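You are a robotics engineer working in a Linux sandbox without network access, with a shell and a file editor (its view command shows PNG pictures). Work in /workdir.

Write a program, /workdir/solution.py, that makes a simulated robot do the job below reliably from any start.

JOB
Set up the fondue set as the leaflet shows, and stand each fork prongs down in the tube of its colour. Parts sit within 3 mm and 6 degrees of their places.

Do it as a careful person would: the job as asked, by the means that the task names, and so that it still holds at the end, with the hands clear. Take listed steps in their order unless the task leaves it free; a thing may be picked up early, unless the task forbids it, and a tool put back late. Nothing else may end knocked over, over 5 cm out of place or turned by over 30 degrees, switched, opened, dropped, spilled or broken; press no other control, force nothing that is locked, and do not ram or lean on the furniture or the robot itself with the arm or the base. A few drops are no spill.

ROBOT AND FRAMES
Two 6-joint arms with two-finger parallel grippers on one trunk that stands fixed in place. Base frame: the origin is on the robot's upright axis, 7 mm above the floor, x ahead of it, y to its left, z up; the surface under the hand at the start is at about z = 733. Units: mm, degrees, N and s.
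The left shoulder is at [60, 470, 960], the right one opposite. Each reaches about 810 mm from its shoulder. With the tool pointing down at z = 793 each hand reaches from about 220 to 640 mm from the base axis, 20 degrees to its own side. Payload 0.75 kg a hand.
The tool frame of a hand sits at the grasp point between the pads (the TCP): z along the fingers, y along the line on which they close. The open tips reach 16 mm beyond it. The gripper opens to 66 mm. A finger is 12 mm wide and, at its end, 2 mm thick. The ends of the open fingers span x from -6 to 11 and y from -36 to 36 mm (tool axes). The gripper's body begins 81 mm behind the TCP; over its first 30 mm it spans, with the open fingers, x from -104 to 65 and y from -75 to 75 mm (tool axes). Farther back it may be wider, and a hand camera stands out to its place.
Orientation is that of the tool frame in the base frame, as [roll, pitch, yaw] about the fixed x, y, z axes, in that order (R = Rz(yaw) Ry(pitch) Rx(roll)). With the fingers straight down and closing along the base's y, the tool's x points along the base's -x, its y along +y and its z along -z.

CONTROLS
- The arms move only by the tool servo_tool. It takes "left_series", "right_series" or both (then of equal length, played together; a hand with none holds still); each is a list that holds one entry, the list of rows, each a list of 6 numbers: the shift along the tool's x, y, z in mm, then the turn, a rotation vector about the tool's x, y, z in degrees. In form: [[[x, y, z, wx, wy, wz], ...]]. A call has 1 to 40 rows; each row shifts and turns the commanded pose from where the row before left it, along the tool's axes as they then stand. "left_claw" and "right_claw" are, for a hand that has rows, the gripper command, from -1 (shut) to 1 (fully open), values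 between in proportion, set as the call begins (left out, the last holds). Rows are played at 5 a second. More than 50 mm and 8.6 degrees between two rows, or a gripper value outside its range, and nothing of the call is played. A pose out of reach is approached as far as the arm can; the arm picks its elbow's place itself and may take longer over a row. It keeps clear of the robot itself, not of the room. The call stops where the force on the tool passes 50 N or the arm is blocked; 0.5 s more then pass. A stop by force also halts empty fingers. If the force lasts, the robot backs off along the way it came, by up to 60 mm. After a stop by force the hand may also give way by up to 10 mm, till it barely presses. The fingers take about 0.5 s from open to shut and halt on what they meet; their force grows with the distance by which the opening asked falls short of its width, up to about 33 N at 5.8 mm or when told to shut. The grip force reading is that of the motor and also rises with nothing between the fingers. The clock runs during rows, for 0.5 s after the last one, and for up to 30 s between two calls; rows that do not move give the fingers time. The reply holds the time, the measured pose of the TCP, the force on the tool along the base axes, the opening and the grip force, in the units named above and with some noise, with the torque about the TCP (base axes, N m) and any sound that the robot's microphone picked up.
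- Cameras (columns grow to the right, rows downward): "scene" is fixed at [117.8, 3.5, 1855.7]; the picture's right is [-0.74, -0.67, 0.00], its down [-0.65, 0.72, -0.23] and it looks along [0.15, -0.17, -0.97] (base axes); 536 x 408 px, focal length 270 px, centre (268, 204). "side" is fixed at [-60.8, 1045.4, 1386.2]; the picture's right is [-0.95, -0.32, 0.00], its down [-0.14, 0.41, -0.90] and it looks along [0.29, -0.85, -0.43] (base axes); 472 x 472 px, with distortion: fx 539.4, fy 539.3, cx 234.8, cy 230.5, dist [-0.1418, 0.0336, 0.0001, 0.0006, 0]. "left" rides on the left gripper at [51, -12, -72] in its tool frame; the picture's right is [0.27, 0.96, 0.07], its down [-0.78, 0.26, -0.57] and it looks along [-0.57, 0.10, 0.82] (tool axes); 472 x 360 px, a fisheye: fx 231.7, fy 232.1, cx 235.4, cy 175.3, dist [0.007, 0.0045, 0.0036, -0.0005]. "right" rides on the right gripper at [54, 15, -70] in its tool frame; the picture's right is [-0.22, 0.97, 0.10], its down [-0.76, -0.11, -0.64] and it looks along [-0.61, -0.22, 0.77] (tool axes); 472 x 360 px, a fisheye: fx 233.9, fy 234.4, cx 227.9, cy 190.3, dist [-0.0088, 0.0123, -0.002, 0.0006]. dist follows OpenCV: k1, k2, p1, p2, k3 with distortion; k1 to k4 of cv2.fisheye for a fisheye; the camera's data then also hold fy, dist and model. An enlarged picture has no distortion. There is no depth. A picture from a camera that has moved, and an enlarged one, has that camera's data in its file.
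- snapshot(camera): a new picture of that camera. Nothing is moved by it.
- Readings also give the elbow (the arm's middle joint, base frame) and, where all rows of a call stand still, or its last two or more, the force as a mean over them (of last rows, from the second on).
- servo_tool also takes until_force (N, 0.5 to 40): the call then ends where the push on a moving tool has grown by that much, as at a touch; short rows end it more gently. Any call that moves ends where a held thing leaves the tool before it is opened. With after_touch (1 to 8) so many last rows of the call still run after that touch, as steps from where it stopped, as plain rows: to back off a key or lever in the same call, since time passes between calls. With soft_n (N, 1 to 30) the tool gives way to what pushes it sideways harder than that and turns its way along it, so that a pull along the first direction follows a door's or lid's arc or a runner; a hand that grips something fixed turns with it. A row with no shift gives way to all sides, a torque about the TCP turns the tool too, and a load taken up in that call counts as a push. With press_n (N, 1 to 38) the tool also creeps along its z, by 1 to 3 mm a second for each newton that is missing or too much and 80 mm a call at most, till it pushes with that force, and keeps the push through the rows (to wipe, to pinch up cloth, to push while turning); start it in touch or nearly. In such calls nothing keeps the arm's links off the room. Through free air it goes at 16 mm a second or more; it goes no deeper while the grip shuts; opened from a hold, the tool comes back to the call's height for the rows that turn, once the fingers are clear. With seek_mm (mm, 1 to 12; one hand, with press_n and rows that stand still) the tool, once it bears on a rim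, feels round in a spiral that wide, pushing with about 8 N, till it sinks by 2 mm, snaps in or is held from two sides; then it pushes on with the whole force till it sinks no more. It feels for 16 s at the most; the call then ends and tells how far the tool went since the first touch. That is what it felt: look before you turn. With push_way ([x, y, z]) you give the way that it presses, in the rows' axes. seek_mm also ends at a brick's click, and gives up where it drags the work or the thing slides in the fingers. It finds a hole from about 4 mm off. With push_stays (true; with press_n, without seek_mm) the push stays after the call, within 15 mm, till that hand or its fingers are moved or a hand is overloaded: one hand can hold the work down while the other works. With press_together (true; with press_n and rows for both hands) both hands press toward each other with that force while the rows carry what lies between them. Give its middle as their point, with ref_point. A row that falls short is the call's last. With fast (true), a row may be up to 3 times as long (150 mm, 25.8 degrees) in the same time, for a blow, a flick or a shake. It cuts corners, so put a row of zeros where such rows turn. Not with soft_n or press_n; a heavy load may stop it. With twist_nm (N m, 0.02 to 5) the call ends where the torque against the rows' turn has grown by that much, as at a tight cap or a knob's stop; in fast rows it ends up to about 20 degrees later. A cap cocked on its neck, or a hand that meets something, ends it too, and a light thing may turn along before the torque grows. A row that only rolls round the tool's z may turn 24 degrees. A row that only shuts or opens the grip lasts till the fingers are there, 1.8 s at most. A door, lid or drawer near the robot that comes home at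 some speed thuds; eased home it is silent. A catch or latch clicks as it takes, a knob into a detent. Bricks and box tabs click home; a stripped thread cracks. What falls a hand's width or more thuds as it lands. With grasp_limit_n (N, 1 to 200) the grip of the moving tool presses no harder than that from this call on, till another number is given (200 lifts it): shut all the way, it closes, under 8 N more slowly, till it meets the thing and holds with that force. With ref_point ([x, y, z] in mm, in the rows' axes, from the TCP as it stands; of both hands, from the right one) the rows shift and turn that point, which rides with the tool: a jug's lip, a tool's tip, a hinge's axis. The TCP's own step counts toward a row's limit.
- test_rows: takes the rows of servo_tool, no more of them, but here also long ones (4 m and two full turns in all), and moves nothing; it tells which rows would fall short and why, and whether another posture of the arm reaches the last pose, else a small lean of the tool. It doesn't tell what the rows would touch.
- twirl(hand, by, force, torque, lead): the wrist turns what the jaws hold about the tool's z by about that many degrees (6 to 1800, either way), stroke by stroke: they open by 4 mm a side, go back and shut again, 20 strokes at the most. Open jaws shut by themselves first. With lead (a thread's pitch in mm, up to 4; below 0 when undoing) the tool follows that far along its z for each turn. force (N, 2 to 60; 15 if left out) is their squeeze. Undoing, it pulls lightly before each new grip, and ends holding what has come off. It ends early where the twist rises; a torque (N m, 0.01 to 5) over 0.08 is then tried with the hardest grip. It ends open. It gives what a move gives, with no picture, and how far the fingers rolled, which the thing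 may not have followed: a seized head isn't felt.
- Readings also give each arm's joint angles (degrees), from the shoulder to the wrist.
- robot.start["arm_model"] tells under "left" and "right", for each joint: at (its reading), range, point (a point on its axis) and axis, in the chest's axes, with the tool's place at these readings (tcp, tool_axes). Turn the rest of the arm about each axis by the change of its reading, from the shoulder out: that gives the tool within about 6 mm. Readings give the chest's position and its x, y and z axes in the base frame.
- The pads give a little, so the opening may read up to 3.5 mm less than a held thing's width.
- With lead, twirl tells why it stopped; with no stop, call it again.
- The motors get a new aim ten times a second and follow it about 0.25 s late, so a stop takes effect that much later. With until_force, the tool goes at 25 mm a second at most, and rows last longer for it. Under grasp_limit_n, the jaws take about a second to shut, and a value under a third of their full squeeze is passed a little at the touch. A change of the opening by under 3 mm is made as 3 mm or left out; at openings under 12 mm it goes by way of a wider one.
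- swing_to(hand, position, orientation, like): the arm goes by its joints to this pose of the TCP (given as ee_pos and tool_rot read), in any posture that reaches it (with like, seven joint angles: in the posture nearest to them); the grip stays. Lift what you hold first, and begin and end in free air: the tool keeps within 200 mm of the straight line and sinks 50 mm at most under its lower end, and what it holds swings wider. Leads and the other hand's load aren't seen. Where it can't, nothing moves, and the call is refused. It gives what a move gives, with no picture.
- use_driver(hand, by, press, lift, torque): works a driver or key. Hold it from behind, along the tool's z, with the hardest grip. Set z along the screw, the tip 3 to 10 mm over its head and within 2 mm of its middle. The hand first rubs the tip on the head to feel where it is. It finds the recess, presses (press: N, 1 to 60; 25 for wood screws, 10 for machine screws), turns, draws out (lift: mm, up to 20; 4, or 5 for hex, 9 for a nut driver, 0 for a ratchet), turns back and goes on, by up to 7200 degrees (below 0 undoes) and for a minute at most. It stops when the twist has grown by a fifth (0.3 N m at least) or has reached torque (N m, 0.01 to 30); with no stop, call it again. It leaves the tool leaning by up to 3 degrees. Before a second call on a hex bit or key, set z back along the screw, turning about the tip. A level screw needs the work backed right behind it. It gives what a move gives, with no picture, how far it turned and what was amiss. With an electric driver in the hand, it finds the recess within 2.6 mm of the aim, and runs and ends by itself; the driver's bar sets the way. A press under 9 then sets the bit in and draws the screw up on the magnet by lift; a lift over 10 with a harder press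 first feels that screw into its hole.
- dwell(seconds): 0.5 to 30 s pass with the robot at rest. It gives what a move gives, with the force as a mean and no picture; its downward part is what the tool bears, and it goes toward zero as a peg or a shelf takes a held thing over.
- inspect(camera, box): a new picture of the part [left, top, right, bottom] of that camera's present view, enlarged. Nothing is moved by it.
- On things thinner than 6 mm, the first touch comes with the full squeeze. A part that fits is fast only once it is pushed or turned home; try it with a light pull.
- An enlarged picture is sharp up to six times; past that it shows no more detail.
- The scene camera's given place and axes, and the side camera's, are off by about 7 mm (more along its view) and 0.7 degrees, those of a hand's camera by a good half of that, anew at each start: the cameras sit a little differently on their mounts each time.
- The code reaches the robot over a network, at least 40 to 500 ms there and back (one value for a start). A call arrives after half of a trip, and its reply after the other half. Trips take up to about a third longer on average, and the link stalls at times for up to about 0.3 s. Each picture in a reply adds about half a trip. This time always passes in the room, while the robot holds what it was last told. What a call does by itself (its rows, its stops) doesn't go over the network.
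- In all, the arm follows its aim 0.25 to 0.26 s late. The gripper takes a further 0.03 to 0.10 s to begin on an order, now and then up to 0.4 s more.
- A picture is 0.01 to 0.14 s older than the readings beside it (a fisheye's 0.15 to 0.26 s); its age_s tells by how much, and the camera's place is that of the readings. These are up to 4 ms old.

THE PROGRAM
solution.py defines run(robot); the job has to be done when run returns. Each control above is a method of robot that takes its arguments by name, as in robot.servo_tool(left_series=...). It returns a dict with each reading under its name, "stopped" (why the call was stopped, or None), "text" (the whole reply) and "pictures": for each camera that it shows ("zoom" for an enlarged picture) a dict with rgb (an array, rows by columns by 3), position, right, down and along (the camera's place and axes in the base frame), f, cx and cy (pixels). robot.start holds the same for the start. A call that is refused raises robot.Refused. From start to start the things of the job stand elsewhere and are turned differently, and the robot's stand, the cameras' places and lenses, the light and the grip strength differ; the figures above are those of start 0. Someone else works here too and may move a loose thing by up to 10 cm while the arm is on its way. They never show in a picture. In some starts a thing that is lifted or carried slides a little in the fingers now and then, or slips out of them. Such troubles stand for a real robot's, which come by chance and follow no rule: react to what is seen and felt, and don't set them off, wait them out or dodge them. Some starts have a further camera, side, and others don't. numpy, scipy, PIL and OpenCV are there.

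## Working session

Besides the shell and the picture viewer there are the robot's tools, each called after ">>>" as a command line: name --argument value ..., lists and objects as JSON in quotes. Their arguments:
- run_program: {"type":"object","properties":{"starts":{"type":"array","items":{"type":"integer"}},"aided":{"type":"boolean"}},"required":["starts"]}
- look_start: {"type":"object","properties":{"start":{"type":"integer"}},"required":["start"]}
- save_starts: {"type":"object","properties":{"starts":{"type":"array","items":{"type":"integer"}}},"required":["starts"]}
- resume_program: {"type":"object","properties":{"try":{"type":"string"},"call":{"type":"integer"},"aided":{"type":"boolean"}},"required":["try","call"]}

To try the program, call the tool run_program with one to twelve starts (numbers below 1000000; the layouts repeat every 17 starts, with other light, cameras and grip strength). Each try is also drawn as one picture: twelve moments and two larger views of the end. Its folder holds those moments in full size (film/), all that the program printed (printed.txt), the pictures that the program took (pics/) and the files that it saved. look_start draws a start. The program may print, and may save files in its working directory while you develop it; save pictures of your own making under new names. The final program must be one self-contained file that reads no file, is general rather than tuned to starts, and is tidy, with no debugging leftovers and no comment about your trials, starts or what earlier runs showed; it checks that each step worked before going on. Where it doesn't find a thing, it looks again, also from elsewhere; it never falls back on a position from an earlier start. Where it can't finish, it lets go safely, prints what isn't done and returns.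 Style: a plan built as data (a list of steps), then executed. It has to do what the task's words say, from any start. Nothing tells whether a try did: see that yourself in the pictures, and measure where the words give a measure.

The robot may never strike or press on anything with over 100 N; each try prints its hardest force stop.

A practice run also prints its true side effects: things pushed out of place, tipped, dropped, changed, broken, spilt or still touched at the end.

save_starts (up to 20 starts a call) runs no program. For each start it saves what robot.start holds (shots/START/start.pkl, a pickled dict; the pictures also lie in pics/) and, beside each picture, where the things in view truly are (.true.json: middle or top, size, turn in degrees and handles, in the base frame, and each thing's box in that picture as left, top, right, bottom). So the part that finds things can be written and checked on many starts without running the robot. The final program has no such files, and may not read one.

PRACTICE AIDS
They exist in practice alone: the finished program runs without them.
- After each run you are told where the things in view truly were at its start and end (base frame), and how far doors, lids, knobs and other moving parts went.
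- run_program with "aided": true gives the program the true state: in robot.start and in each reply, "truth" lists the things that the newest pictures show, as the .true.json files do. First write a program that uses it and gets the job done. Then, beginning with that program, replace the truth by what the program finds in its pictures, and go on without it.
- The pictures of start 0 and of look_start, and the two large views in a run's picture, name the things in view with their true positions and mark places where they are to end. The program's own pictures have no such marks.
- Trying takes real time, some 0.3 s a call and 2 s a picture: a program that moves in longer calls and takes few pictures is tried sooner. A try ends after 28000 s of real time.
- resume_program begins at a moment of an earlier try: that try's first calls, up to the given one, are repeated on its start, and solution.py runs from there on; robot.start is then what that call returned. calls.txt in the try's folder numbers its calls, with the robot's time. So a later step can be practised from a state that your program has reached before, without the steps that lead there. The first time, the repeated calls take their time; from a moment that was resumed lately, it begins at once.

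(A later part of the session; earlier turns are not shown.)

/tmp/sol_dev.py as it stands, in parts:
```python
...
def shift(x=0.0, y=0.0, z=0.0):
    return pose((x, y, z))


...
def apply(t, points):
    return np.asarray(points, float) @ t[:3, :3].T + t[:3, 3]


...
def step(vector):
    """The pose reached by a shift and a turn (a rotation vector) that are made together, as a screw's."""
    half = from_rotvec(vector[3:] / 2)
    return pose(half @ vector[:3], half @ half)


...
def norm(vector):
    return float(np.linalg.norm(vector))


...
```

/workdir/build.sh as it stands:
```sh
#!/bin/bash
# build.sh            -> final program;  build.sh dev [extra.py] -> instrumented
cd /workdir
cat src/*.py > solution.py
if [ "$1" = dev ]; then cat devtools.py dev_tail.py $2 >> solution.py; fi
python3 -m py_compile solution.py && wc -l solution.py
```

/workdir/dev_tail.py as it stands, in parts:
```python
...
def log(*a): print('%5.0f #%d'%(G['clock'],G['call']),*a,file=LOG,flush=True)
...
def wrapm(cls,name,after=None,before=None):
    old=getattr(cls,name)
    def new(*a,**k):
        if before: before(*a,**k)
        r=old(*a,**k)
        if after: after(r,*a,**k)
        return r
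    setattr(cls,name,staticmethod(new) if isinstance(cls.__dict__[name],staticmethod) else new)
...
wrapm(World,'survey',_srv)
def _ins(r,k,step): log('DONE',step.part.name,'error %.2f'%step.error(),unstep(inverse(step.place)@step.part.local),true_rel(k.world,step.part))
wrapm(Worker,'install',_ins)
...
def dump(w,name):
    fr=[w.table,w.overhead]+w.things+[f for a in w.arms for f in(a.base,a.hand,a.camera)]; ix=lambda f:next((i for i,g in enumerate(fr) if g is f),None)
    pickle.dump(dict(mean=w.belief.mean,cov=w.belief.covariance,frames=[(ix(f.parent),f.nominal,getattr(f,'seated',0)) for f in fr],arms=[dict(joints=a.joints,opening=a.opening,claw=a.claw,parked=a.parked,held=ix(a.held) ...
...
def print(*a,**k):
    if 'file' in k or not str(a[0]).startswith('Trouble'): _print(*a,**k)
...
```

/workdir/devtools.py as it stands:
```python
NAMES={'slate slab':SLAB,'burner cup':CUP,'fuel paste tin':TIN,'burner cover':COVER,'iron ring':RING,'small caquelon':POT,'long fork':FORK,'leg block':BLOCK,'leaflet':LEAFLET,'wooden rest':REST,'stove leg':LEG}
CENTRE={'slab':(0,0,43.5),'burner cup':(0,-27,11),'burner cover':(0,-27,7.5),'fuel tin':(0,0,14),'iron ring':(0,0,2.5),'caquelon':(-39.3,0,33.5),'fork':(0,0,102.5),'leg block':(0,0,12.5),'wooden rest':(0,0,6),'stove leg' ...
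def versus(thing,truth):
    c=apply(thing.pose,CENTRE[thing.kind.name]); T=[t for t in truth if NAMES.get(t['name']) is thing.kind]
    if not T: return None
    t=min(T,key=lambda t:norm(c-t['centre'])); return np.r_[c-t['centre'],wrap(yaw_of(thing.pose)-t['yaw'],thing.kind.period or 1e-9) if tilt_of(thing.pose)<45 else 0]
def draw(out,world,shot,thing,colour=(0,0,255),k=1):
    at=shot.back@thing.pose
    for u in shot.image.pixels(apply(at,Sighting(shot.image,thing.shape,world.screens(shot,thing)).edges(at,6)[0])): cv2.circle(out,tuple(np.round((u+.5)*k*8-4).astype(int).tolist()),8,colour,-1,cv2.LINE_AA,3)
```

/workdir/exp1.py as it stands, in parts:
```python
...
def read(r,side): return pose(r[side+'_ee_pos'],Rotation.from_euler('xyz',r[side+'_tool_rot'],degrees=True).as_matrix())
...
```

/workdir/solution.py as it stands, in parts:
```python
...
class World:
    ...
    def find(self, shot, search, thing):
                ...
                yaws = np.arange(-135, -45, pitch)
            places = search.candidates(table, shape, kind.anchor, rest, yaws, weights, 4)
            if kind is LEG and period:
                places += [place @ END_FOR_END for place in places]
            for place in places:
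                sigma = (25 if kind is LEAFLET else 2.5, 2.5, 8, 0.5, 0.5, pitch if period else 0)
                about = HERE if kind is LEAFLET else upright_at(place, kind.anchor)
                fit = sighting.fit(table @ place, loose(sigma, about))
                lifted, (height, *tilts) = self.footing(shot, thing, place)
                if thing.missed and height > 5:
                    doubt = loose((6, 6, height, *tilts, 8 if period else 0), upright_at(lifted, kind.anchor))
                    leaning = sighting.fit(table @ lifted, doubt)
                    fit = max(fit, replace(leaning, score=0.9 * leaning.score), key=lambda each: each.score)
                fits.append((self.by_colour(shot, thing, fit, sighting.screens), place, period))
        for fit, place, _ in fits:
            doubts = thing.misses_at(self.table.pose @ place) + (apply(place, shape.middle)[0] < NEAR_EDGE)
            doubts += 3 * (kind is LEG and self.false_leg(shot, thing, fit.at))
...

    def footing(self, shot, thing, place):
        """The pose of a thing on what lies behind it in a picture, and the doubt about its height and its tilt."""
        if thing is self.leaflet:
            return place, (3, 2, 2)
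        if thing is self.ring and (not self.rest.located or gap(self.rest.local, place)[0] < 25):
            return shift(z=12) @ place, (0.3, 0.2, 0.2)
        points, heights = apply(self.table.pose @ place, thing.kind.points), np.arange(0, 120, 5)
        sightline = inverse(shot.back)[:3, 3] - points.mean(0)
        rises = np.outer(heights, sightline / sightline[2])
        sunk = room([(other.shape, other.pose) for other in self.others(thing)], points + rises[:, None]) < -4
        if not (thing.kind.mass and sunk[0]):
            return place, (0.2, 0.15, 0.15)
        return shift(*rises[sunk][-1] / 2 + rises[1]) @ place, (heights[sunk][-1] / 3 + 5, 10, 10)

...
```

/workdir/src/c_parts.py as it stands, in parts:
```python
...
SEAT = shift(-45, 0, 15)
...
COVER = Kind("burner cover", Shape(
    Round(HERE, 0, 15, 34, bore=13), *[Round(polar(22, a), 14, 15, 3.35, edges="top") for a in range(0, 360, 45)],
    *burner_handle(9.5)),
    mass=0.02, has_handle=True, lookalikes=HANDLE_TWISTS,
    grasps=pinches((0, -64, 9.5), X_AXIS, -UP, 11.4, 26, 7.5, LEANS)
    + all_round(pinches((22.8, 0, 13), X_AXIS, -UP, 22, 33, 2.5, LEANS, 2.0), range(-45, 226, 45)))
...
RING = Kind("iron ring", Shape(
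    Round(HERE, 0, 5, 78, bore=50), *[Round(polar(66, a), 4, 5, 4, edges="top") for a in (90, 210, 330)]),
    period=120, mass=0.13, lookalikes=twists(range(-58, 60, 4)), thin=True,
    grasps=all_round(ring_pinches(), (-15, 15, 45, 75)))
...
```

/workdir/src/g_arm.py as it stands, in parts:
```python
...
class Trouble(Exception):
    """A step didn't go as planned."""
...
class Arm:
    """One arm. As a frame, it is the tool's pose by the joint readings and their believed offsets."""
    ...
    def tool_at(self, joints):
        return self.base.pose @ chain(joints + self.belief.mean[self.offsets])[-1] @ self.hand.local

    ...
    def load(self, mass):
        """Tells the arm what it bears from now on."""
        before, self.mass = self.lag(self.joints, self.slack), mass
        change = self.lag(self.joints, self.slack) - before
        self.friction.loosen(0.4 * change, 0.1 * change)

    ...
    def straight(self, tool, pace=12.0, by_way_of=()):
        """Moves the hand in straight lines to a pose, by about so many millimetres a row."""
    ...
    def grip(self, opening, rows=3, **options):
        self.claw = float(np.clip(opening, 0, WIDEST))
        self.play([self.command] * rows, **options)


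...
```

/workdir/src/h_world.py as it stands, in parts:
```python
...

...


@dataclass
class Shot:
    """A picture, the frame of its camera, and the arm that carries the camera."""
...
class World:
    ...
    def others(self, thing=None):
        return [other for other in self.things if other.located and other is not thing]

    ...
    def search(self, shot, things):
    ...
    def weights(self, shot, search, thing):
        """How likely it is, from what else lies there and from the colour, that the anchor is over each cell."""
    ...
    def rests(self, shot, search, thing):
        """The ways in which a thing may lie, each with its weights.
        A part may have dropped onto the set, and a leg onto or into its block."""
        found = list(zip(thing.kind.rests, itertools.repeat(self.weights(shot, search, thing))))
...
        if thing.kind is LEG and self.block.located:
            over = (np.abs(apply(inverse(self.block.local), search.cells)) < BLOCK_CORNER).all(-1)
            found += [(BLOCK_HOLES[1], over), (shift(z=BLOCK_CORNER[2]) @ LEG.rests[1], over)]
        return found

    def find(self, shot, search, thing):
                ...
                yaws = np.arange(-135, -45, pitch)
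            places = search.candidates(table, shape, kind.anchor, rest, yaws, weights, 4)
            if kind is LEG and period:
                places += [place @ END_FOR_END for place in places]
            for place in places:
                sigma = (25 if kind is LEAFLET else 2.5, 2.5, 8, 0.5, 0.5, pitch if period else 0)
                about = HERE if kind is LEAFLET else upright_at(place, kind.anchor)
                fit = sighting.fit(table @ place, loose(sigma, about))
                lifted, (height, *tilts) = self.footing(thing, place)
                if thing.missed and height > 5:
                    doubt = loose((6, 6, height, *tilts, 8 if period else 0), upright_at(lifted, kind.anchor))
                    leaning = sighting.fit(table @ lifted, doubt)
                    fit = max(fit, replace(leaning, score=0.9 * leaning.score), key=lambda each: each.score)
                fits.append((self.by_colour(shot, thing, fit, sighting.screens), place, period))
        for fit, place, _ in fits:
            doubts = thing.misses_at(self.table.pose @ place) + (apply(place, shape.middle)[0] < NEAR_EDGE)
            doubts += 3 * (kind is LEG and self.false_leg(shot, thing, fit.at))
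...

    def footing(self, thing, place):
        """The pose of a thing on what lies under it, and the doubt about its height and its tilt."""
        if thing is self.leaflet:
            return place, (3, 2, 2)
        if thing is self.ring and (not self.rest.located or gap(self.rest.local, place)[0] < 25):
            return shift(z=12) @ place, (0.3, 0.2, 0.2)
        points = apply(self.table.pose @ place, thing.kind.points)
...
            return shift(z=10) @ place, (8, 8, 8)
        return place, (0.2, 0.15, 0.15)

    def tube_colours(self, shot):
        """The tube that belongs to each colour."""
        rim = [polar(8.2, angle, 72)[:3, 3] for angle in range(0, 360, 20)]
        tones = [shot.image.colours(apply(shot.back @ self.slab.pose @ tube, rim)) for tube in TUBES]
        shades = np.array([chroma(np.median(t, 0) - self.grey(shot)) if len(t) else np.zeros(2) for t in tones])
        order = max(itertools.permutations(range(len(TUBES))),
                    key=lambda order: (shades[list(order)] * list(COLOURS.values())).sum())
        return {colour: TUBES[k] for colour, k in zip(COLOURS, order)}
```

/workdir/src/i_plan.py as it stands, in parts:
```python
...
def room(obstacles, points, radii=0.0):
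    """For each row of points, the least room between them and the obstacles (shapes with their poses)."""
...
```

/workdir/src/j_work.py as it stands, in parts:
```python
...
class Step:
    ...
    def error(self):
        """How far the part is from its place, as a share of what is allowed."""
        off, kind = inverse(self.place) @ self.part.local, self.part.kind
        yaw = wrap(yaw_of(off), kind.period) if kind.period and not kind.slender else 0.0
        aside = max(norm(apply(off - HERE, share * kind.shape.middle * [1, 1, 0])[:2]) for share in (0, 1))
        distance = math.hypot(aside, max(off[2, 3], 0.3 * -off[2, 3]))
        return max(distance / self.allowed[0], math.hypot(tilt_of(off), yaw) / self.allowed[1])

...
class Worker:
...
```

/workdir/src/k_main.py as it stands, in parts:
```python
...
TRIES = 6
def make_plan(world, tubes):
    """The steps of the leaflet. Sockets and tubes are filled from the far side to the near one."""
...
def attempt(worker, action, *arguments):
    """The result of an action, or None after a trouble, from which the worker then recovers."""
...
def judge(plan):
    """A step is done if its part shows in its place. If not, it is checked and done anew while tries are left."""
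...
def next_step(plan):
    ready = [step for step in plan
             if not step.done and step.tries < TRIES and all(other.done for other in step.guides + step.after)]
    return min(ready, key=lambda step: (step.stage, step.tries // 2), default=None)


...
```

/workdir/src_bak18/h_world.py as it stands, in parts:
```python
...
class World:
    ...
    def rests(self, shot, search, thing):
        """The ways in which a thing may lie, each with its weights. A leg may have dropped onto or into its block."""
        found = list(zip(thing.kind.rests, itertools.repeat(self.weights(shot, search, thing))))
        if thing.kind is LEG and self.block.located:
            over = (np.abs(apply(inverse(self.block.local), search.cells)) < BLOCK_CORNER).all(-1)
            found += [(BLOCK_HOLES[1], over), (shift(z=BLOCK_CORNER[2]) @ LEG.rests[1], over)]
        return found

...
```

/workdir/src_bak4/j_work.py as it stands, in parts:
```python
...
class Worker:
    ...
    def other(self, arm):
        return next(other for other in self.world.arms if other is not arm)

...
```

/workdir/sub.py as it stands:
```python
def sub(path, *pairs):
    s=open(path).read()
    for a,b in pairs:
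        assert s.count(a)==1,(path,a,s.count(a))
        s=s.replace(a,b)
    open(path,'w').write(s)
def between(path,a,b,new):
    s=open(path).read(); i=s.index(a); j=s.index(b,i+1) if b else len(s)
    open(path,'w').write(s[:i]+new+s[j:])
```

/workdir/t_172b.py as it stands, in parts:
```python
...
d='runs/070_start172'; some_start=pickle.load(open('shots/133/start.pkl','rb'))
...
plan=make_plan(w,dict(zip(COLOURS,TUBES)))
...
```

View /workdir/m.png

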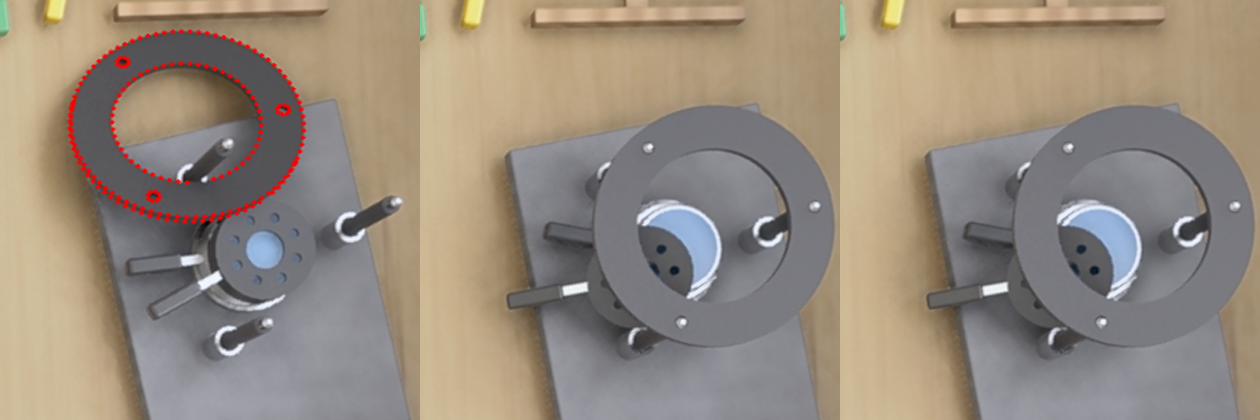

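```bash
cd /workdir && python3 - <<'E'
from sub import sub
s=open('src/h_world.py').read()
a=s.index("        points, heights = apply(self.table.pose @ place"); b=s.index("    def tube_colours")
s=s[:a]+"""        points = apply(self.table.pose @ place, thing.kind.points)
        if place[2, 3] >= ALOFT:
            return place, (25, 10, 10)
        if thing.kind.mass and room([(other.shape, other.pose) for other in self.others(thing)], points) < -4:
            return shift(z=10) @ place, (8, 8, 8)
        return place, (0.2, 0.15, 0.15)

"""+s[b:]
s=s.replace("self.footing(shot, thing, place)","self.footing(thing, place)")
open('src/h_world.py','w').write(s)
sub('src/h_world.py',
("""    def footing(self, shot, thing, place):
        \"\"\"The pose of a thing on what lies behind it in a picture, and""","""    def footing(self, thing, place):
        \"\"\"The pose of a thing on what lies under it, and"""),
("""@dataclass
class Shot:""","""ALOFT = 60.0    # about how high over the table a part lies that has fallen on the set


@dataclass
class Shot:"""),
("""        \"\"\"The ways in which a thing may lie, each with its weights. A leg may have dropped onto or into its block.\"\"\"
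        found = list(zip(thing.kind.rests, itertools.repeat(self.weights(shot, search, thing))))
""","""        \"\"\"The ways in which a thing may lie, each with its weights.
        A part may have dropped onto the set, and a leg onto or into its block.\"\"\"
        found = list(zip(thing.kind.rests, itertools.repeat(self.weights(shot, search, thing))))
        if thing.missed and thing.kind.mass and thing.kind.level and self.slab.located:
            found.append((shift(z=ALOFT), np.linalg.norm(search.cells - (self.slab.local @ SEAT)[:3, 3], axis=-1) < 90))
"""))
E
sed -i 's/; w.ring.lose(); w.ring.missed=\[np.zeros(3)\]/; w.ring.lose(); seat(plan[2]); w.ring.missed=[np.zeros(3)]/' t_172b.py; timeout 570 python3 t_172b.py
cat > x_rdrop.py <<'E'

import random
def _flag(k,arm,step): G['ins']=arm.held
wrapm(Worker,'insert',None,_flag)
_follow=Arm.follow
def _fol(arm,path,free=True):
    th=G.pop('ins',None) if arm.held else None
    if th is None or id(th) in G or not (th.kind is RING or th.kind is COVER): return _follow(arm,path,free)
    G[id(th)]=1
    if th.kind is COVER and random.random()<.5: return _follow(arm,path,free)
    P=np.array([(arm.tool_at(q)@th.local)[:2,3] for q in path]); d=np.linalg.norm(P-P[-1],axis=1); want=random.uniform(0,110 if th.kind is RING else 55); n=int(np.argmin(abs(d-want)))
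    _follow(arm,path[:n+1],free); arm.grip(arm.opening+12); log('DROP',th.name,'%.0f'%d[n]); arm.held=None; arm.load(0)
    arm.straight(shift(z=20)@arm.hand.pose,10); arm.held=th; arm.grip(0); raise Trouble('injected drop')
Arm.follow=_fol
def experiment(robot):
    random.seed(os.urandom(8))
    k=Worker(robot); w=k.world; tubes=next(filter(None, (attempt(k, k.prepare) for _ in range(TRIES))), None); plan=make_plan(w,tubes); plan=plan[:7]
    while step := next_step(plan):
        step.tries += 1; log('STEP',step.text,step.tries,step.part and ('%.2f'%step.error(),step.part.faded))
        attempt(k, k.install, step, plan); attempt(k, k.look_over); judge(plan)
    print([int(s.done) for s in plan],[s.tries for s in plan])
E
./build.sh dev x_rdrop.py
```

```text
4 [] []
462 [] []
530 [('r cup', 12), ('e leg', 3)] []
   iron ring (array([-142.63,  -23.88,   28.33]), 21, 0.7353856501079733, array([1.65, 0.85, 2.22, 0.34, 0.33, 0.28])) t6
931 [('e leg', 1)] []
1028 [('e leg', 1)] []
1153 [('cover', 135), ('r cup', 10), ('e leg', 8)] ['burner cover']
1153 [('e leg', 8)] []
   burner cover (array([-32.89, -25.26,  32.61]), 20, 0.6681507669293411, array([0.4 , 0.38, 3.53, 1.63, 1.71, 0.23])) t8
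1153 [('cover', 179), ('r cup', 11), ('e leg', 10), ('e leg', 30), ('e leg', 12)] ['burner cover']
   iron ring (array([-46.18,  -0.63,  99.46]), 1, 0.5991427870564366, array([1.17, 0.28, 2.28, 0.56, 0.47, 0.31])) t6
2776 solution.py
```

>>> run_program --starts '[157,158,161,162,165,167,169,170,171,172]' --aided true

```text
start 157: the program ran to its end; ended at 229 s after 109 calls; force stops 0; side effects: none; picture: runs/071_start157/film.png
truly, at the start (base frame, mm): slate slab middle [515.0, -206.0, 775.0], turned -113.0 degrees; burner cup middle [334.0, -193.0, 742.0], turned 149.0 degrees; fuel paste tin middle [317.0, -328.0, 745.0], turned 64.0 degrees; burner cover middle [349.0, -19.0, 739.0], turned -15.0 degrees; stove leg middle [300.0, -448.0, 781.0], turned -49.0 degrees; stove leg middle [292.0, -489.0, 781.0], turned -78.0 degrees; stove leg middle [285.0, -531.0, 781.0], turned -134.0 degrees; iron ring middle [561.0, 109.0, 746.0], turned 67.0 degrees; small caquelon middle [488.0, -586.0, 765.0], turned 29.0 degrees; long fork middle [483.0, 188.0, 737.0], turned -111.0 degrees; long fork middle [441.0, 163.0, 737.0], turned -110.0 degrees; long fork middle [382.0, 157.0, 737.0], turned -104.0 degrees; long fork middle [331.0, 144.0, 737.0], turned -100.0 degrees; leg block middle [292.0, -489.0, 744.0], turned -100.0 degrees; wooden rest middle [562.0, 105.0, 737.0], turned -124.0 degrees; leaflet middle [805.0, -291.0, 864.0], turned -102.0 degrees
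truly, at the end (base frame, mm): slate slab middle [515.0, -206.0, 775.0], turned -113.0 degrees; burner cup middle [511.0, -148.0, 759.0], turned -128.0 degrees; fuel paste tin middle [317.0, -328.0, 745.0], turned 64.0 degrees; burner cover middle [349.0, -19.0, 739.0], turned -15.0 degrees; stove leg middle [300.0, -448.0, 781.0], turned -49.0 degrees; stove leg middle [292.0, -489.0, 781.0], turned -78.0 degrees; stove leg middle [285.0, -531.0, 781.0], turned -134.0 degrees; iron ring middle [561.0, 109.0, 746.0], turned 67.0 degrees; small caquelon middle [488.0, -586.0, 765.0], turned 29.0 degrees; long fork middle [483.0, 188.0, 737.0], turned -111.0 degrees; long fork middle [441.0, 163.0, 737.0], turned -110.0 degrees; long fork middle [382.0, 157.0, 737.0], turned -104.0 degrees; long fork middle [331.0, 144.0, 737.0], turned -100.0 degrees; wooden rest middle [562.0, 105.0, 737.0], turned -124.0 degrees; leaflet middle [805.0, -291.0, 864.0], turned -102.0 degrees; leg block middle [292.0, -489.0, 744.0], turned -100.0 degrees
le "solution.py", line 2669, in new
    if after: after(r,*a,**k)
              ~~~~~^^^^^^^^^^
TypeError: _ins() takes 3 positional arguments but 4 were given

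start 158: the program ran to its end; ended at 203 s after 116 calls; force stops 0; side effects: none; picture: runs/071_start158/film.png
truly, at the start (base frame, mm): slate slab middle [527.0, -100.0, 776.0], turned -85.0 degrees; burner cup middle [293.0, -116.0, 744.0], turned 173.0 degrees; fuel paste tin middle [357.0, -267.0, 747.0], turned -21.0 degrees; burner cover middle [324.0, 44.0, 740.0], turned 166.0 degrees; stove leg middle [356.0, -345.0, 782.0], turned -82.0 degrees; stove leg middle [327.0, -375.0, 782.0], turned -135.0 degrees; stove leg middle [298.0, -406.0, 782.0], turned -68.0 degrees; iron ring middle [562.0, 226.0, 747.0], turned -21.0 degrees; small caquelon middle [534.0, -416.0, 766.0], turned 102.0 degrees; long fork middle [428.0, 275.0, 739.0], turned -84.0 degrees; long fork middle [323.0, 244.0, 739.0], turned -100.0 degrees; long fork middle [369.0, 289.0, 739.0], turned -96.0 degrees; long fork middle [263.0, 251.0, 739.0], turned -107.0 degrees; wooden rest middle [559.0, 224.0, 739.0], turned -62.0 degrees; leg block middle [327.0, -375.0, 745.0], turned -133.0 degrees
truly, at the end (base frame, mm): slate slab middle [527.0, -100.0, 776.0], turned -85.0 degrees; burner cup middle [496.0, -50.0, 761.0], turned -100.0 degrees; fuel paste tin middle [357.0, -267.0, 747.0], turned -21.0 degrees; burner cover middle [324.0, 44.0, 740.0], turned 166.0 degrees; stove leg middle [356.0, -345.0, 782.0], turned -82.0 degrees; stove leg middle [327.0, -375.0, 782.0], turned -135.0 degrees; stove leg middle [298.0, -406.0, 782.0], turned -68.0 degrees; iron ring middle [562.0, 226.0, 747.0], turned -21.0 degrees; small caquelon middle [534.0, -416.0, 766.0], turned 102.0 degrees; long fork middle [428.0, 275.0, 739.0], turned -84.0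 degrees; long fork middle [323.0, 244.0, 739.0], turned -100.0 degrees; long fork middle [369.0, 289.0, 739.0], turned -96.0 degrees; long fork middle [263.0, 251.0, 739.0], turned -107.0 degrees; wooden rest middle [559.0, 224.0, 739.0], turned -62.0 degrees; leaflet middle [774.0, -24.0, 865.0], turned -93.0 degrees; leg block middle [327.0, -375.0, 745.0], turned -133.0 degrees
le "solution.py", line 2669, in new
    if after: after(r,*a,**k)
              ~~~~~^^^^^^^^^^
TypeError: _ins() takes 3 positional arguments but 4 were given

start 161: the program ran to its end; ended at 239 s after 129 calls; force stops 0; side effects: none; picture: runs/071_start161/film.png
truly, at the start (base frame, mm): slate slab middle [553.0, -72.0, 778.0], turned -84.0 degrees; burner cup middle [324.0, -60.0, 746.0], turned -71.0 degrees; fuel paste tin middle [343.0, -275.0, 749.0], turned 35.0 degrees; burner cover middle [381.0, 43.0, 742.0], turned 24.0 degrees; stove leg middle [350.0, -390.0, 784.0], turned -95.0 degrees; stove leg middle [340.0, -431.0, 784.0], turned 130.0 degrees; stove leg middle [329.0, -471.0, 784.0], turned -102.0 degrees; iron ring middle [564.0, 224.0, 749.0], turned 83.0 degrees; small caquelon middle [600.0, -397.0, 768.0], turned -7.0 degrees; long fork middle [276.0, 312.0, 741.0], turned 97.0 degrees; long fork middle [322.0, 255.0, 741.0], turned 93.0 degrees; long fork middle [380.0, 244.0, 741.0], turned 86.0 degrees; long fork middle [433.0, 269.0, 741.0], turned 76.0 degrees; leg block middle [340.0, -431.0, 747.0], turned -105.0 degrees; wooden rest middle [566.0, 219.0, 741.0], turned -112.0 degrees
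truly, at the end (base frame, mm): slate slab middle [553.0, -72.0, 778.0], turned -84.0 degrees; burner cup middle [522.0, -24.0, 763.0], turned -99.0 degrees; fuel paste tin middle [343.0, -275.0, 749.0], turned 35.0 degrees; burner cover middle [381.0, 43.0, 742.0], turned 24.0 degrees; stove leg middle [350.0, -390.0, 784.0], turned -95.0 degrees; stove leg middle [340.0, -431.0, 784.0], turned 130.0 degrees; stove leg middle [329.0, -471.0, 784.0], turned -102.0 degrees; iron ring middle [564.0, 224.0, 749.0], turned 83.0 degrees; small caquelon middle [600.0, -397.0, 768.0], turned -7.0 degrees; long fork middle [276.0, 312.0, 741.0], turned 97.0 degrees; long fork middle [322.0, 255.0, 741.0], turned 93.0 degrees; long fork middle [380.0, 244.0, 741.0], turned 86.0 degrees; long fork middle [433.0, 269.0, 741.0], turned 76.0 degrees; wooden rest middle [566.0, 219.0, 741.0], turned -112.0 degrees; leaflet middle [830.0, -11.0, 868.0], turned -85.0 degrees; leg block middle [340.0, -431.0, 747.0], turned -105.0 degrees
le "solution.py", line 2669, in new
    if after: after(r,*a,**k)
              ~~~~~^^^^^^^^^^
TypeError: _ins() takes 3 positional arguments but 4 were given

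start 162: the program ran to its end; ended at 190 s after 117 calls; force stops 0; side effects: none; picture: runs/071_start162/film.png
truly, at the start (base frame, mm): slate slab middle [534.0, -162.0, 774.0], turned -38.0 degrees; burner cup middle [326.0, -186.0, 742.0], turned 163.0 degrees; fuel paste tin middle [277.0, -350.0, 745.0], turned -77.0 degrees; burner cover middle [322.0, -28.0, 738.0], turned -7.0 degrees; stove leg middle [299.0, -434.0, 780.0], turned 160.0 degrees; stove leg middle [289.0, -475.0, 780.0], turned -79.0 degrees; stove leg middle [280.0, -516.0, 780.0], turned 171.0 degrees; iron ring middle [575.0, 72.0, 745.0], turned 78.0 degrees; small caquelon middle [549.0, -533.0, 764.0], turned 73.0 degrees; long fork middle [338.0, 198.0, 737.0], turned -82.0 degrees; long fork middle [424.0, 104.0, 737.0], turned 88.0 degrees; long fork middle [376.0, 202.0, 737.0], turned 100.0 degrees; long fork middle [273.0, 189.0, 737.0], turned -90.0 degrees; wooden rest middle [572.0, 72.0, 737.0], turned -95.0 degrees; leg block middle [289.0, -475.0, 743.0], turned -103.0 degrees
truly, at the end (base frame, mm): slate slab middle [534.0, -162.0, 774.0], turned -38.0 degrees; burner cup middle [477.0, -150.0, 759.0], turned -53.0 degrees; fuel paste tin middle [277.0, -350.0, 745.0], turned -77.0 degrees; burner cover middle [322.0, -28.0, 738.0], turned -7.0 degrees; stove leg middle [299.0, -434.0, 780.0], turned 160.0 degrees; stove leg middle [289.0, -475.0, 780.0], turned -79.0 degrees; stove leg middle [280.0, -516.0, 780.0], turned 171.0 degrees; iron ring middle [575.0, 72.0, 745.0], turned 78.0 degrees; small caquelon middle [549.0, -533.0, 764.0], turned 73.0 degrees; long fork middle [338.0, 198.0, 737.0], turned -82.0 degrees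; long fork middle [424.0, 104.0, 737.0], turned 88.0 degrees; long fork middle [376.0, 202.0, 737.0], turned 100.0 degrees; long fork middle [273.0, 189.0, 737.0], turned -90.0 degrees; wooden rest middle [572.0, 72.0, 737.0], turned -95.0 degrees; leaflet middle [833.0, -126.0, 864.0], turned -92.0 degrees; leg block middle [289.0, -475.0, 743.0], turned -103.0 degrees
le "solution.py", line 2669, in new
    if after: after(r,*a,**k)
              ~~~~~^^^^^^^^^^
TypeError: _ins() takes 3 positional arguments but 4 were given

start 165: the program ran to its end; ended at 183 s after 104 calls; force stops 0; side effects: none; picture: runs/071_start165/film.png
truly, at the start (base frame, mm): slate slab middle [593.0, -117.0, 782.0], turned -89.0 degrees; burner cup middle [368.0, -137.0, 749.0], turned 144.0 degrees; fuel paste tin middle [352.0, -282.0, 752.0], turned 106.0 degrees; burner cover middle [357.0, 0.0, 746.0], turned -82.0 degrees; stove leg middle [389.0, -476.0, 788.0], turned -102.0 degrees; stove leg middle [363.0, -509.0, 788.0], turned -85.0 degrees; stove leg middle [336.0, -542.0, 788.0], turned -9.0 degrees; iron ring middle [547.0, 158.0, 753.0], turned 125.0 degrees; small caquelon middle [565.0, -406.0, 772.0], turned -179.0 degrees; long fork middle [360.0, 208.0, 744.0], turned -94.0 degrees; long fork middle [407.0, 202.0, 744.0], turned -89.0 degrees; long fork middle [325.0, 198.0, 744.0], turned -89.0 degrees; long fork middle [445.0, 208.0, 744.0], turned -93.0 degrees; leg block middle [363.0, -509.0, 751.0], turned -128.0 degrees; wooden rest middle [547.0, 160.0, 744.0], turned -78.0 degrees
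truly, at the end (base frame, mm): slate slab middle [593.0, -117.0, 782.0], turned -89.0 degrees; burner cup middle [566.0, -66.0, 766.0], turned -103.0 degrees; fuel paste tin middle [352.0, -282.0, 752.0], turned 106.0 degrees; burner cover middle [357.0, 0.0, 746.0], turned -82.0 degrees; stove leg middle [389.0, -476.0, 788.0], turned -102.0 degrees; stove leg middle [363.0, -509.0, 788.0], turned -85.0 degrees; stove leg middle [336.0, -542.0, 788.0], turned -9.0 degrees; iron ring middle [547.0, 158.0, 753.0], turned 125.0 degrees; small caquelon middle [565.0, -406.0, 772.0], turned -179.0 degrees; long fork middle [360.0, 208.0, 744.0], turned -94.0 degrees; long fork middle [407.0, 202.0, 744.0], turned -89.0 degrees; long fork middle [325.0, 198.0, 744.0], turned -89.0 degrees; long fork middle [445.0, 208.0, 744.0], turned -93.0 degrees; wooden rest middle [547.0, 160.0, 744.0], turned -78.0 degrees; leaflet middle [853.0, -177.0, 871.0], turned -95.0 degrees
le "solution.py", line 2669, in new
    if after: after(r,*a,**k)
              ~~~~~^^^^^^^^^^
TypeError: _ins() takes 3 positional arguments but 4 were given

start 167: the program ran to its end; ended at 229 s after 120 calls; force stops 0; side effects: none; picture: runs/071_start167/film.png
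truly, at the start (base frame, mm): slate slab middle [538.0, -55.0, 783.0], turned -168.0 degrees; burner cup middle [604.0, -226.0, 751.0], turned 100.0 degrees; fuel paste tin middle [336.0, -102.0, 754.0], turned 27.0 degrees; burner cover middle [277.0, 15.0, 747.0], turned 6.0 degrees; stove leg middle [353.0, -265.0, 789.0], turned -135.0 degrees; stove leg middle [345.0, -307.0, 789.0], turned -33.0 degrees; stove leg middle [337.0, -348.0, 789.0], turned 62.0 degrees; iron ring middle [502.0, 176.0, 754.0], turned -84.0 degrees; small caquelon middle [610.0, -434.0, 773.0], turned 125.0 degrees; long fork middle [301.0, 237.0, 746.0], turned -102.0 degrees; long fork middle [392.0, 216.0, 746.0], turned -85.0 degrees; long fork middle [338.0, 117.0, 746.0], turned -95.0 degrees; long fork middle [216.0, 209.0, 746.0], turned -93.0 degrees; wooden rest middle [498.0, 179.0, 746.0], turned -92.0 degrees; leg block middle [345.0, -307.0, 752.0], turned -100.0 degrees
truly, at the end (base frame, mm): slate slab middle [538.0, -55.0, 783.0], turned -168.0 degrees; burner cup middle [583.0, -19.0, 768.0], turned 177.0 degrees; fuel paste tin middle [336.0, -102.0, 754.0], turned 27.0 degrees; burner cover middle [277.0, 15.0, 747.0], turned 6.0 degrees; stove leg middle [353.0, -265.0, 789.0], turned -135.0 degrees; stove leg middle [345.0, -307.0, 789.0], turned -33.0 degrees; stove leg middle [337.0, -348.0, 789.0], turned 62.0 degrees; iron ring middle [502.0, 176.0, 754.0], turned -84.0 degrees; small caquelon middle [610.0, -434.0, 773.0], turned 125.0 degrees; long fork middle [301.0, 237.0, 746.0], turned -102.0 degrees; long fork middle [392.0, 216.0, 746.0], turned -85.0 degrees; long fork middle [338.0, 117.0, 746.0], turned -95.0 degrees; long fork middle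 [216.0, 209.0, 746.0], turned -93.0 degrees; wooden rest middle [498.0, 179.0, 746.0], turned -92.0 degrees; leaflet middle [805.0, -82.0, 873.0], turned -88.0 degrees; leg block middle [345.0, -307.0, 752.0], turned -100.0 degrees
le "solution.py", line 2669, in new
    if after: after(r,*a,**k)
              ~~~~~^^^^^^^^^^
TypeError: _ins() takes 3 positional arguments but 4 were given

start 169: the program ran to its end; ended at 339 s after 210 calls; force stops 0; side effects: none; picture: runs/071_start169/film.png
truly, at the start (base frame, mm): slate slab middle [549.0, -128.0, 781.0], turned -108.0 degrees; burner cup middle [362.0, -114.0, 749.0], turned -102.0 degrees; fuel paste tin middle [321.0, -301.0, 752.0], turned -157.0 degrees; burner cover middle [378.0, 32.0, 745.0], turned 105.0 degrees; stove leg middle [336.0, -377.0, 787.0], turned -7.0 degrees; stove leg middle [332.0, -419.0, 787.0], turned 129.0 degrees; stove leg middle [327.0, -461.0, 787.0], turned -21.0 degrees; iron ring middle [617.0, 174.0, 752.0], turned 95.0 degrees; small caquelon middle [554.0, -388.0, 771.0], turned -28.0 degrees; long fork middle [319.0, 203.0, 744.0], turned 83.0 degrees; long fork middle [350.0, 212.0, 744.0], turned -95.0 degrees; long fork middle [419.0, 212.0, 744.0], turned -85.0 degrees; long fork middle [471.0, 154.0, 744.0], turned 84.0 degrees; leg block middle [332.0, -419.0, 750.0], turned -96.0 degrees
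truly, at the end (base frame, mm): slate slab middle [563.0, -56.0, 781.0], turned -108.0 degrees; burner cup middle [554.0, 2.0, 766.0], turned -123.0 degrees; fuel paste tin middle [321.0, -301.0, 752.0], turned -157.0 degrees; burner cover middle [378.0, 32.0, 745.0], turned 105.0 degrees; stove leg middle [336.0, -377.0, 787.0], turned -7.0 degrees; stove leg middle [332.0, -419.0, 787.0], turned 129.0 degrees; stove leg middle [327.0, -461.0, 787.0], turned -21.0 degrees; iron ring middle [617.0, 174.0, 752.0], turned 95.0 degrees; small caquelon middle [554.0, -388.0, 771.0], turned -28.0 degrees; long fork middle [319.0, 203.0, 744.0], turned 83.0 degrees; long fork middle [350.0, 212.0, 744.0], turned -95.0 degrees; long fork middle [419.0, 212.0, 744.0], turned -85.0 degrees; long fork middle [471.0, 154.0, 744.0], turned 84.0 degrees; wooden rest middle [620.0, 176.0, 744.0], turned -108.0 degrees; leg block middle [332.0, -419.0, 750.0], turned -96.0 degrees; leaflet middle [864.0, -125.0, 871.0], turned -94.0 degrees
le "solution.py", line 2669, in new
    if after: after(r,*a,**k)
              ~~~~~^^^^^^^^^^
TypeError: _ins() takes 3 positional arguments but 4 were given

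start 170: the program ran to its end; ended at 183 s after 115 calls; force stops 0; side effects: none; picture: runs/071_start170/film.png
truly, at the start (base frame, mm): slate slab middle [468.0, -141.0, 777.0], turned 60.0 degrees; burner cup middle [236.0, -132.0, 744.0], turned -96.0 degrees; fuel paste tin middle [240.0, -341.0, 747.0], turned -70.0 degrees; burner cover middle [274.0, 34.0, 741.0], turned 176.0 degrees; stove leg middle [264.0, -453.0, 783.0], turned -74.0 degrees; stove leg middle [243.0, -489.0, 783.0], turned 43.0 degrees; stove leg middle [221.0, -526.0, 783.0], turned 84.0 degrees; iron ring middle [460.0, 202.0, 748.0], turned 83.0 degrees; small caquelon middle [485.0, -463.0, 767.0], turned -136.0 degrees; long fork middle [279.0, 237.0, 739.0], turned -88.0 degrees; long fork middle [228.0, 217.0, 739.0], turned -88.0 degrees; long fork middle [347.0, 163.0, 739.0], turned -92.0 degrees; long fork middle [312.0, 220.0, 739.0], turned -95.0 degrees; wooden rest middle [464.0, 201.0, 739.0], turned -112.0 degrees
truly, at the end (base frame, mm): slate slab middle [469.0, -141.0, 777.0], turned 60.0 degrees; burner cup middle [465.0, -199.0, 761.0], turned 45.0 degrees; fuel paste tin middle [240.0, -341.0, 747.0], turned -70.0 degrees; burner cover middle [274.0, 34.0, 741.0], turned 176.0 degrees; stove leg middle [264.0, -453.0, 783.0], turned -74.0 degrees; stove leg middle [243.0, -489.0, 783.0], turned 43.0 degrees; stove leg middle [221.0, -526.0, 783.0], turned 84.0 degrees; iron ring middle [460.0, 202.0, 748.0], turned 83.0 degrees; small caquelon middle [485.0, -463.0, 767.0], turned -136.0 degrees; long fork middle [279.0, 237.0, 739.0], turned -88.0 degrees; long fork middle [228.0, 217.0, 739.0], turned -88.0 degrees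; long fork middle [347.0, 163.0, 739.0], turned -92.0 degrees; long fork middle [312.0, 220.0, 739.0], turned -95.0 degrees; wooden rest middle [464.0, 201.0, 739.0], turned -112.0 degrees; leg block middle [243.0, -489.0, 746.0], turned -120.0 degrees; leaflet middle [758.0, -66.0, 866.0], turned -94.0 degrees
le "solution.py", line 2669, in new
    if after: after(r,*a,**k)
              ~~~~~^^^^^^^^^^
TypeError: _ins() takes 3 positional arguments but 4 were given

start 171: the program ran to its end; ended at 188 s after 122 calls; force stops 0; side effects: none; picture: runs/071_start171/film.png
truly, at the start (base frame, mm): slate slab middle [549.0, -80.0, 782.0], turned -78.0 degrees; burner cup middle [376.0, -150.0, 749.0], turned 120.0 degrees; fuel paste tin middle [356.0, -282.0, 752.0], turned 31.0 degrees; burner cover middle [338.0, -12.0, 746.0], turned -145.0 degrees; stove leg middle [388.0, -404.0, 788.0], turned 178.0 degrees; stove leg middle [376.0, -445.0, 788.0], turned -36.0 degrees; stove leg middle [364.0, -485.0, 788.0], turned 86.0 degrees; iron ring middle [573.0, 199.0, 753.0], turned 104.0 degrees; small caquelon middle [590.0, -385.0, 772.0], turned -138.0 degrees; long fork middle [286.0, 196.0, 744.0], turned 98.0 degrees; long fork middle [441.0, 258.0, 744.0], turned -76.0 degrees; long fork middle [324.0, 271.0, 744.0], turned -81.0 degrees; long fork middle [373.0, 223.0, 744.0], turned 89.0 degrees; leg block middle [376.0, -445.0, 751.0], turned -106.0 degrees; wooden rest middle [576.0, 196.0, 744.0], turned -86.0 degrees
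truly, at the end (base frame, mm): slate slab middle [549.0, -80.0, 782.0], turned -78.0 degrees; burner cup middle [512.0, -34.0, 766.0], turned -93.0 degrees; fuel paste tin middle [356.0, -282.0, 752.0], turned 31.0 degrees; burner cover middle [338.0, -12.0, 746.0], turned -145.0 degrees; stove leg middle [388.0, -404.0, 788.0], turned 178.0 degrees; stove leg middle [376.0, -445.0, 788.0], turned -36.0 degrees; stove leg middle [364.0, -485.0, 788.0], turned 86.0 degrees; iron ring middle [573.0, 199.0, 753.0], turned 104.0 degrees; small caquelon middle [590.0, -385.0, 772.0], turned -138.0 degrees; long fork middle [286.0, 196.0, 744.0], turned 98.0 degrees; long fork middle [441.0, 258.0, 744.0], turned -76.0 degrees; long fork middle [324.0, 271.0, 744.0], turned -81.0 degrees; long fork middle [373.0, 223.0, 744.0], turned 89.0 degrees; wooden rest middle [576.0, 196.0, 744.0], turned -86.0 degrees; leaflet middle [846.0, -12.0, 871.0], turned -90.0 degrees; leg block middle [376.0, -445.0, 751.0], turned -106.0 degrees
le "solution.py", line 2669, in new
    if after: after(r,*a,**k)
              ~~~~~^^^^^^^^^^
TypeError: _ins() takes 3 positional arguments but 4 were given

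start 172: the program ran to its end; ended at 185 s after 113 calls; force stops 0; side effects: none; picture: runs/071_start172/film.png
truly, at the start (base frame, mm): slate slab middle [560.0, -86.0, 777.0], turned -77.0 degrees; burner cup middle [345.0, -143.0, 744.0], turned -177.0 degrees; fuel paste tin middle [405.0, -233.0, 747.0], turned -73.0 degrees; burner cover middle [353.0, 48.0, 741.0], turned -29.0 degrees; stove leg middle [435.0, -406.0, 783.0], turned -150.0 degrees; stove leg middle [425.0, -447.0, 783.0], turned -45.0 degrees; stove leg middle [415.0, -487.0, 783.0], turned 27.0 degrees; iron ring middle [544.0, 169.0, 748.0], turned -54.0 degrees; small caquelon middle [642.0, -370.0, 767.0], turned -102.0 degrees; long fork middle [326.0, 221.0, 739.0], turned 84.0 degrees; long fork middle [281.0, 134.0, 739.0], turned 90.0 degrees; long fork middle [374.0, 223.0, 739.0], turned 96.0 degrees; long fork middle [441.0, 231.0, 739.0], turned 79.0 degrees; wooden rest middle [541.0, 173.0, 739.0], turned -89.0 degrees; leg block middle [425.0, -447.0, 746.0], turned -104.0 degrees
truly, at the end (base frame, mm): slate slab middle [560.0, -86.0, 777.0], turned -77.0 degrees; burner cup middle [523.0, -41.0, 761.0], turned -93.0 degrees; fuel paste tin middle [405.0, -233.0, 747.0], turned -73.0 degrees; burner cover middle [353.0, 48.0, 741.0], turned -29.0 degrees; stove leg middle [435.0, -406.0, 783.0], turned -150.0 degrees; stove leg middle [425.0, -447.0, 783.0], turned -45.0 degrees; stove leg middle [415.0, -487.0, 783.0], turned 27.0 degrees; iron ring middle [544.0, 169.0, 748.0], turned -54.0 degrees; small caquelon middle [642.0, -370.0, 767.0], turned -102.0 degrees; long fork middle [326.0, 221.0, 739.0], turned 84.0 degrees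; long fork middle [281.0, 134.0, 739.0], turned 90.0 degrees; long fork middle [374.0, 223.0, 739.0], turned 96.0 degrees; long fork middle [441.0, 231.0, 739.0], turned 79.0 degrees; wooden rest middle [541.0, 173.0, 739.0], turned -89.0 degrees; leaflet middle [829.0, 18.0, 866.0], turned -85.0 degrees; leg block middle [425.0, -447.0, 746.0], turned -104.0 degrees
le "solution.py", line 2669, in new
    if after: after(r,*a,**k)
              ~~~~~^^^^^^^^^^
TypeError: _ins() takes 3 positional arguments but 4 were given
```

```bash
cd /workdir && sed -i 's/^def _ins(r,k,step): /def _ins(r,k,step,*a): /' dev_tail.py && grep -c "def _ins(r,k,step,\*a)" dev_tail.py && cat >> dev_tail.py <<'E'
wrapm(Planner,'move_for',None,lambda p,th,t,r,s=(),aside=False:(aside and log('ASIDE',th.name),dump(p.world,'plan%d.pkl'%G['call']) if aside or th.missed else 0))
E
rm -rf runs/071_*; df -h . | tail -1; ./build.sh dev x_rdrop.py
```

```text
1
/dev/vda        252G   18G   64G  22% /
2777 solution.py
```

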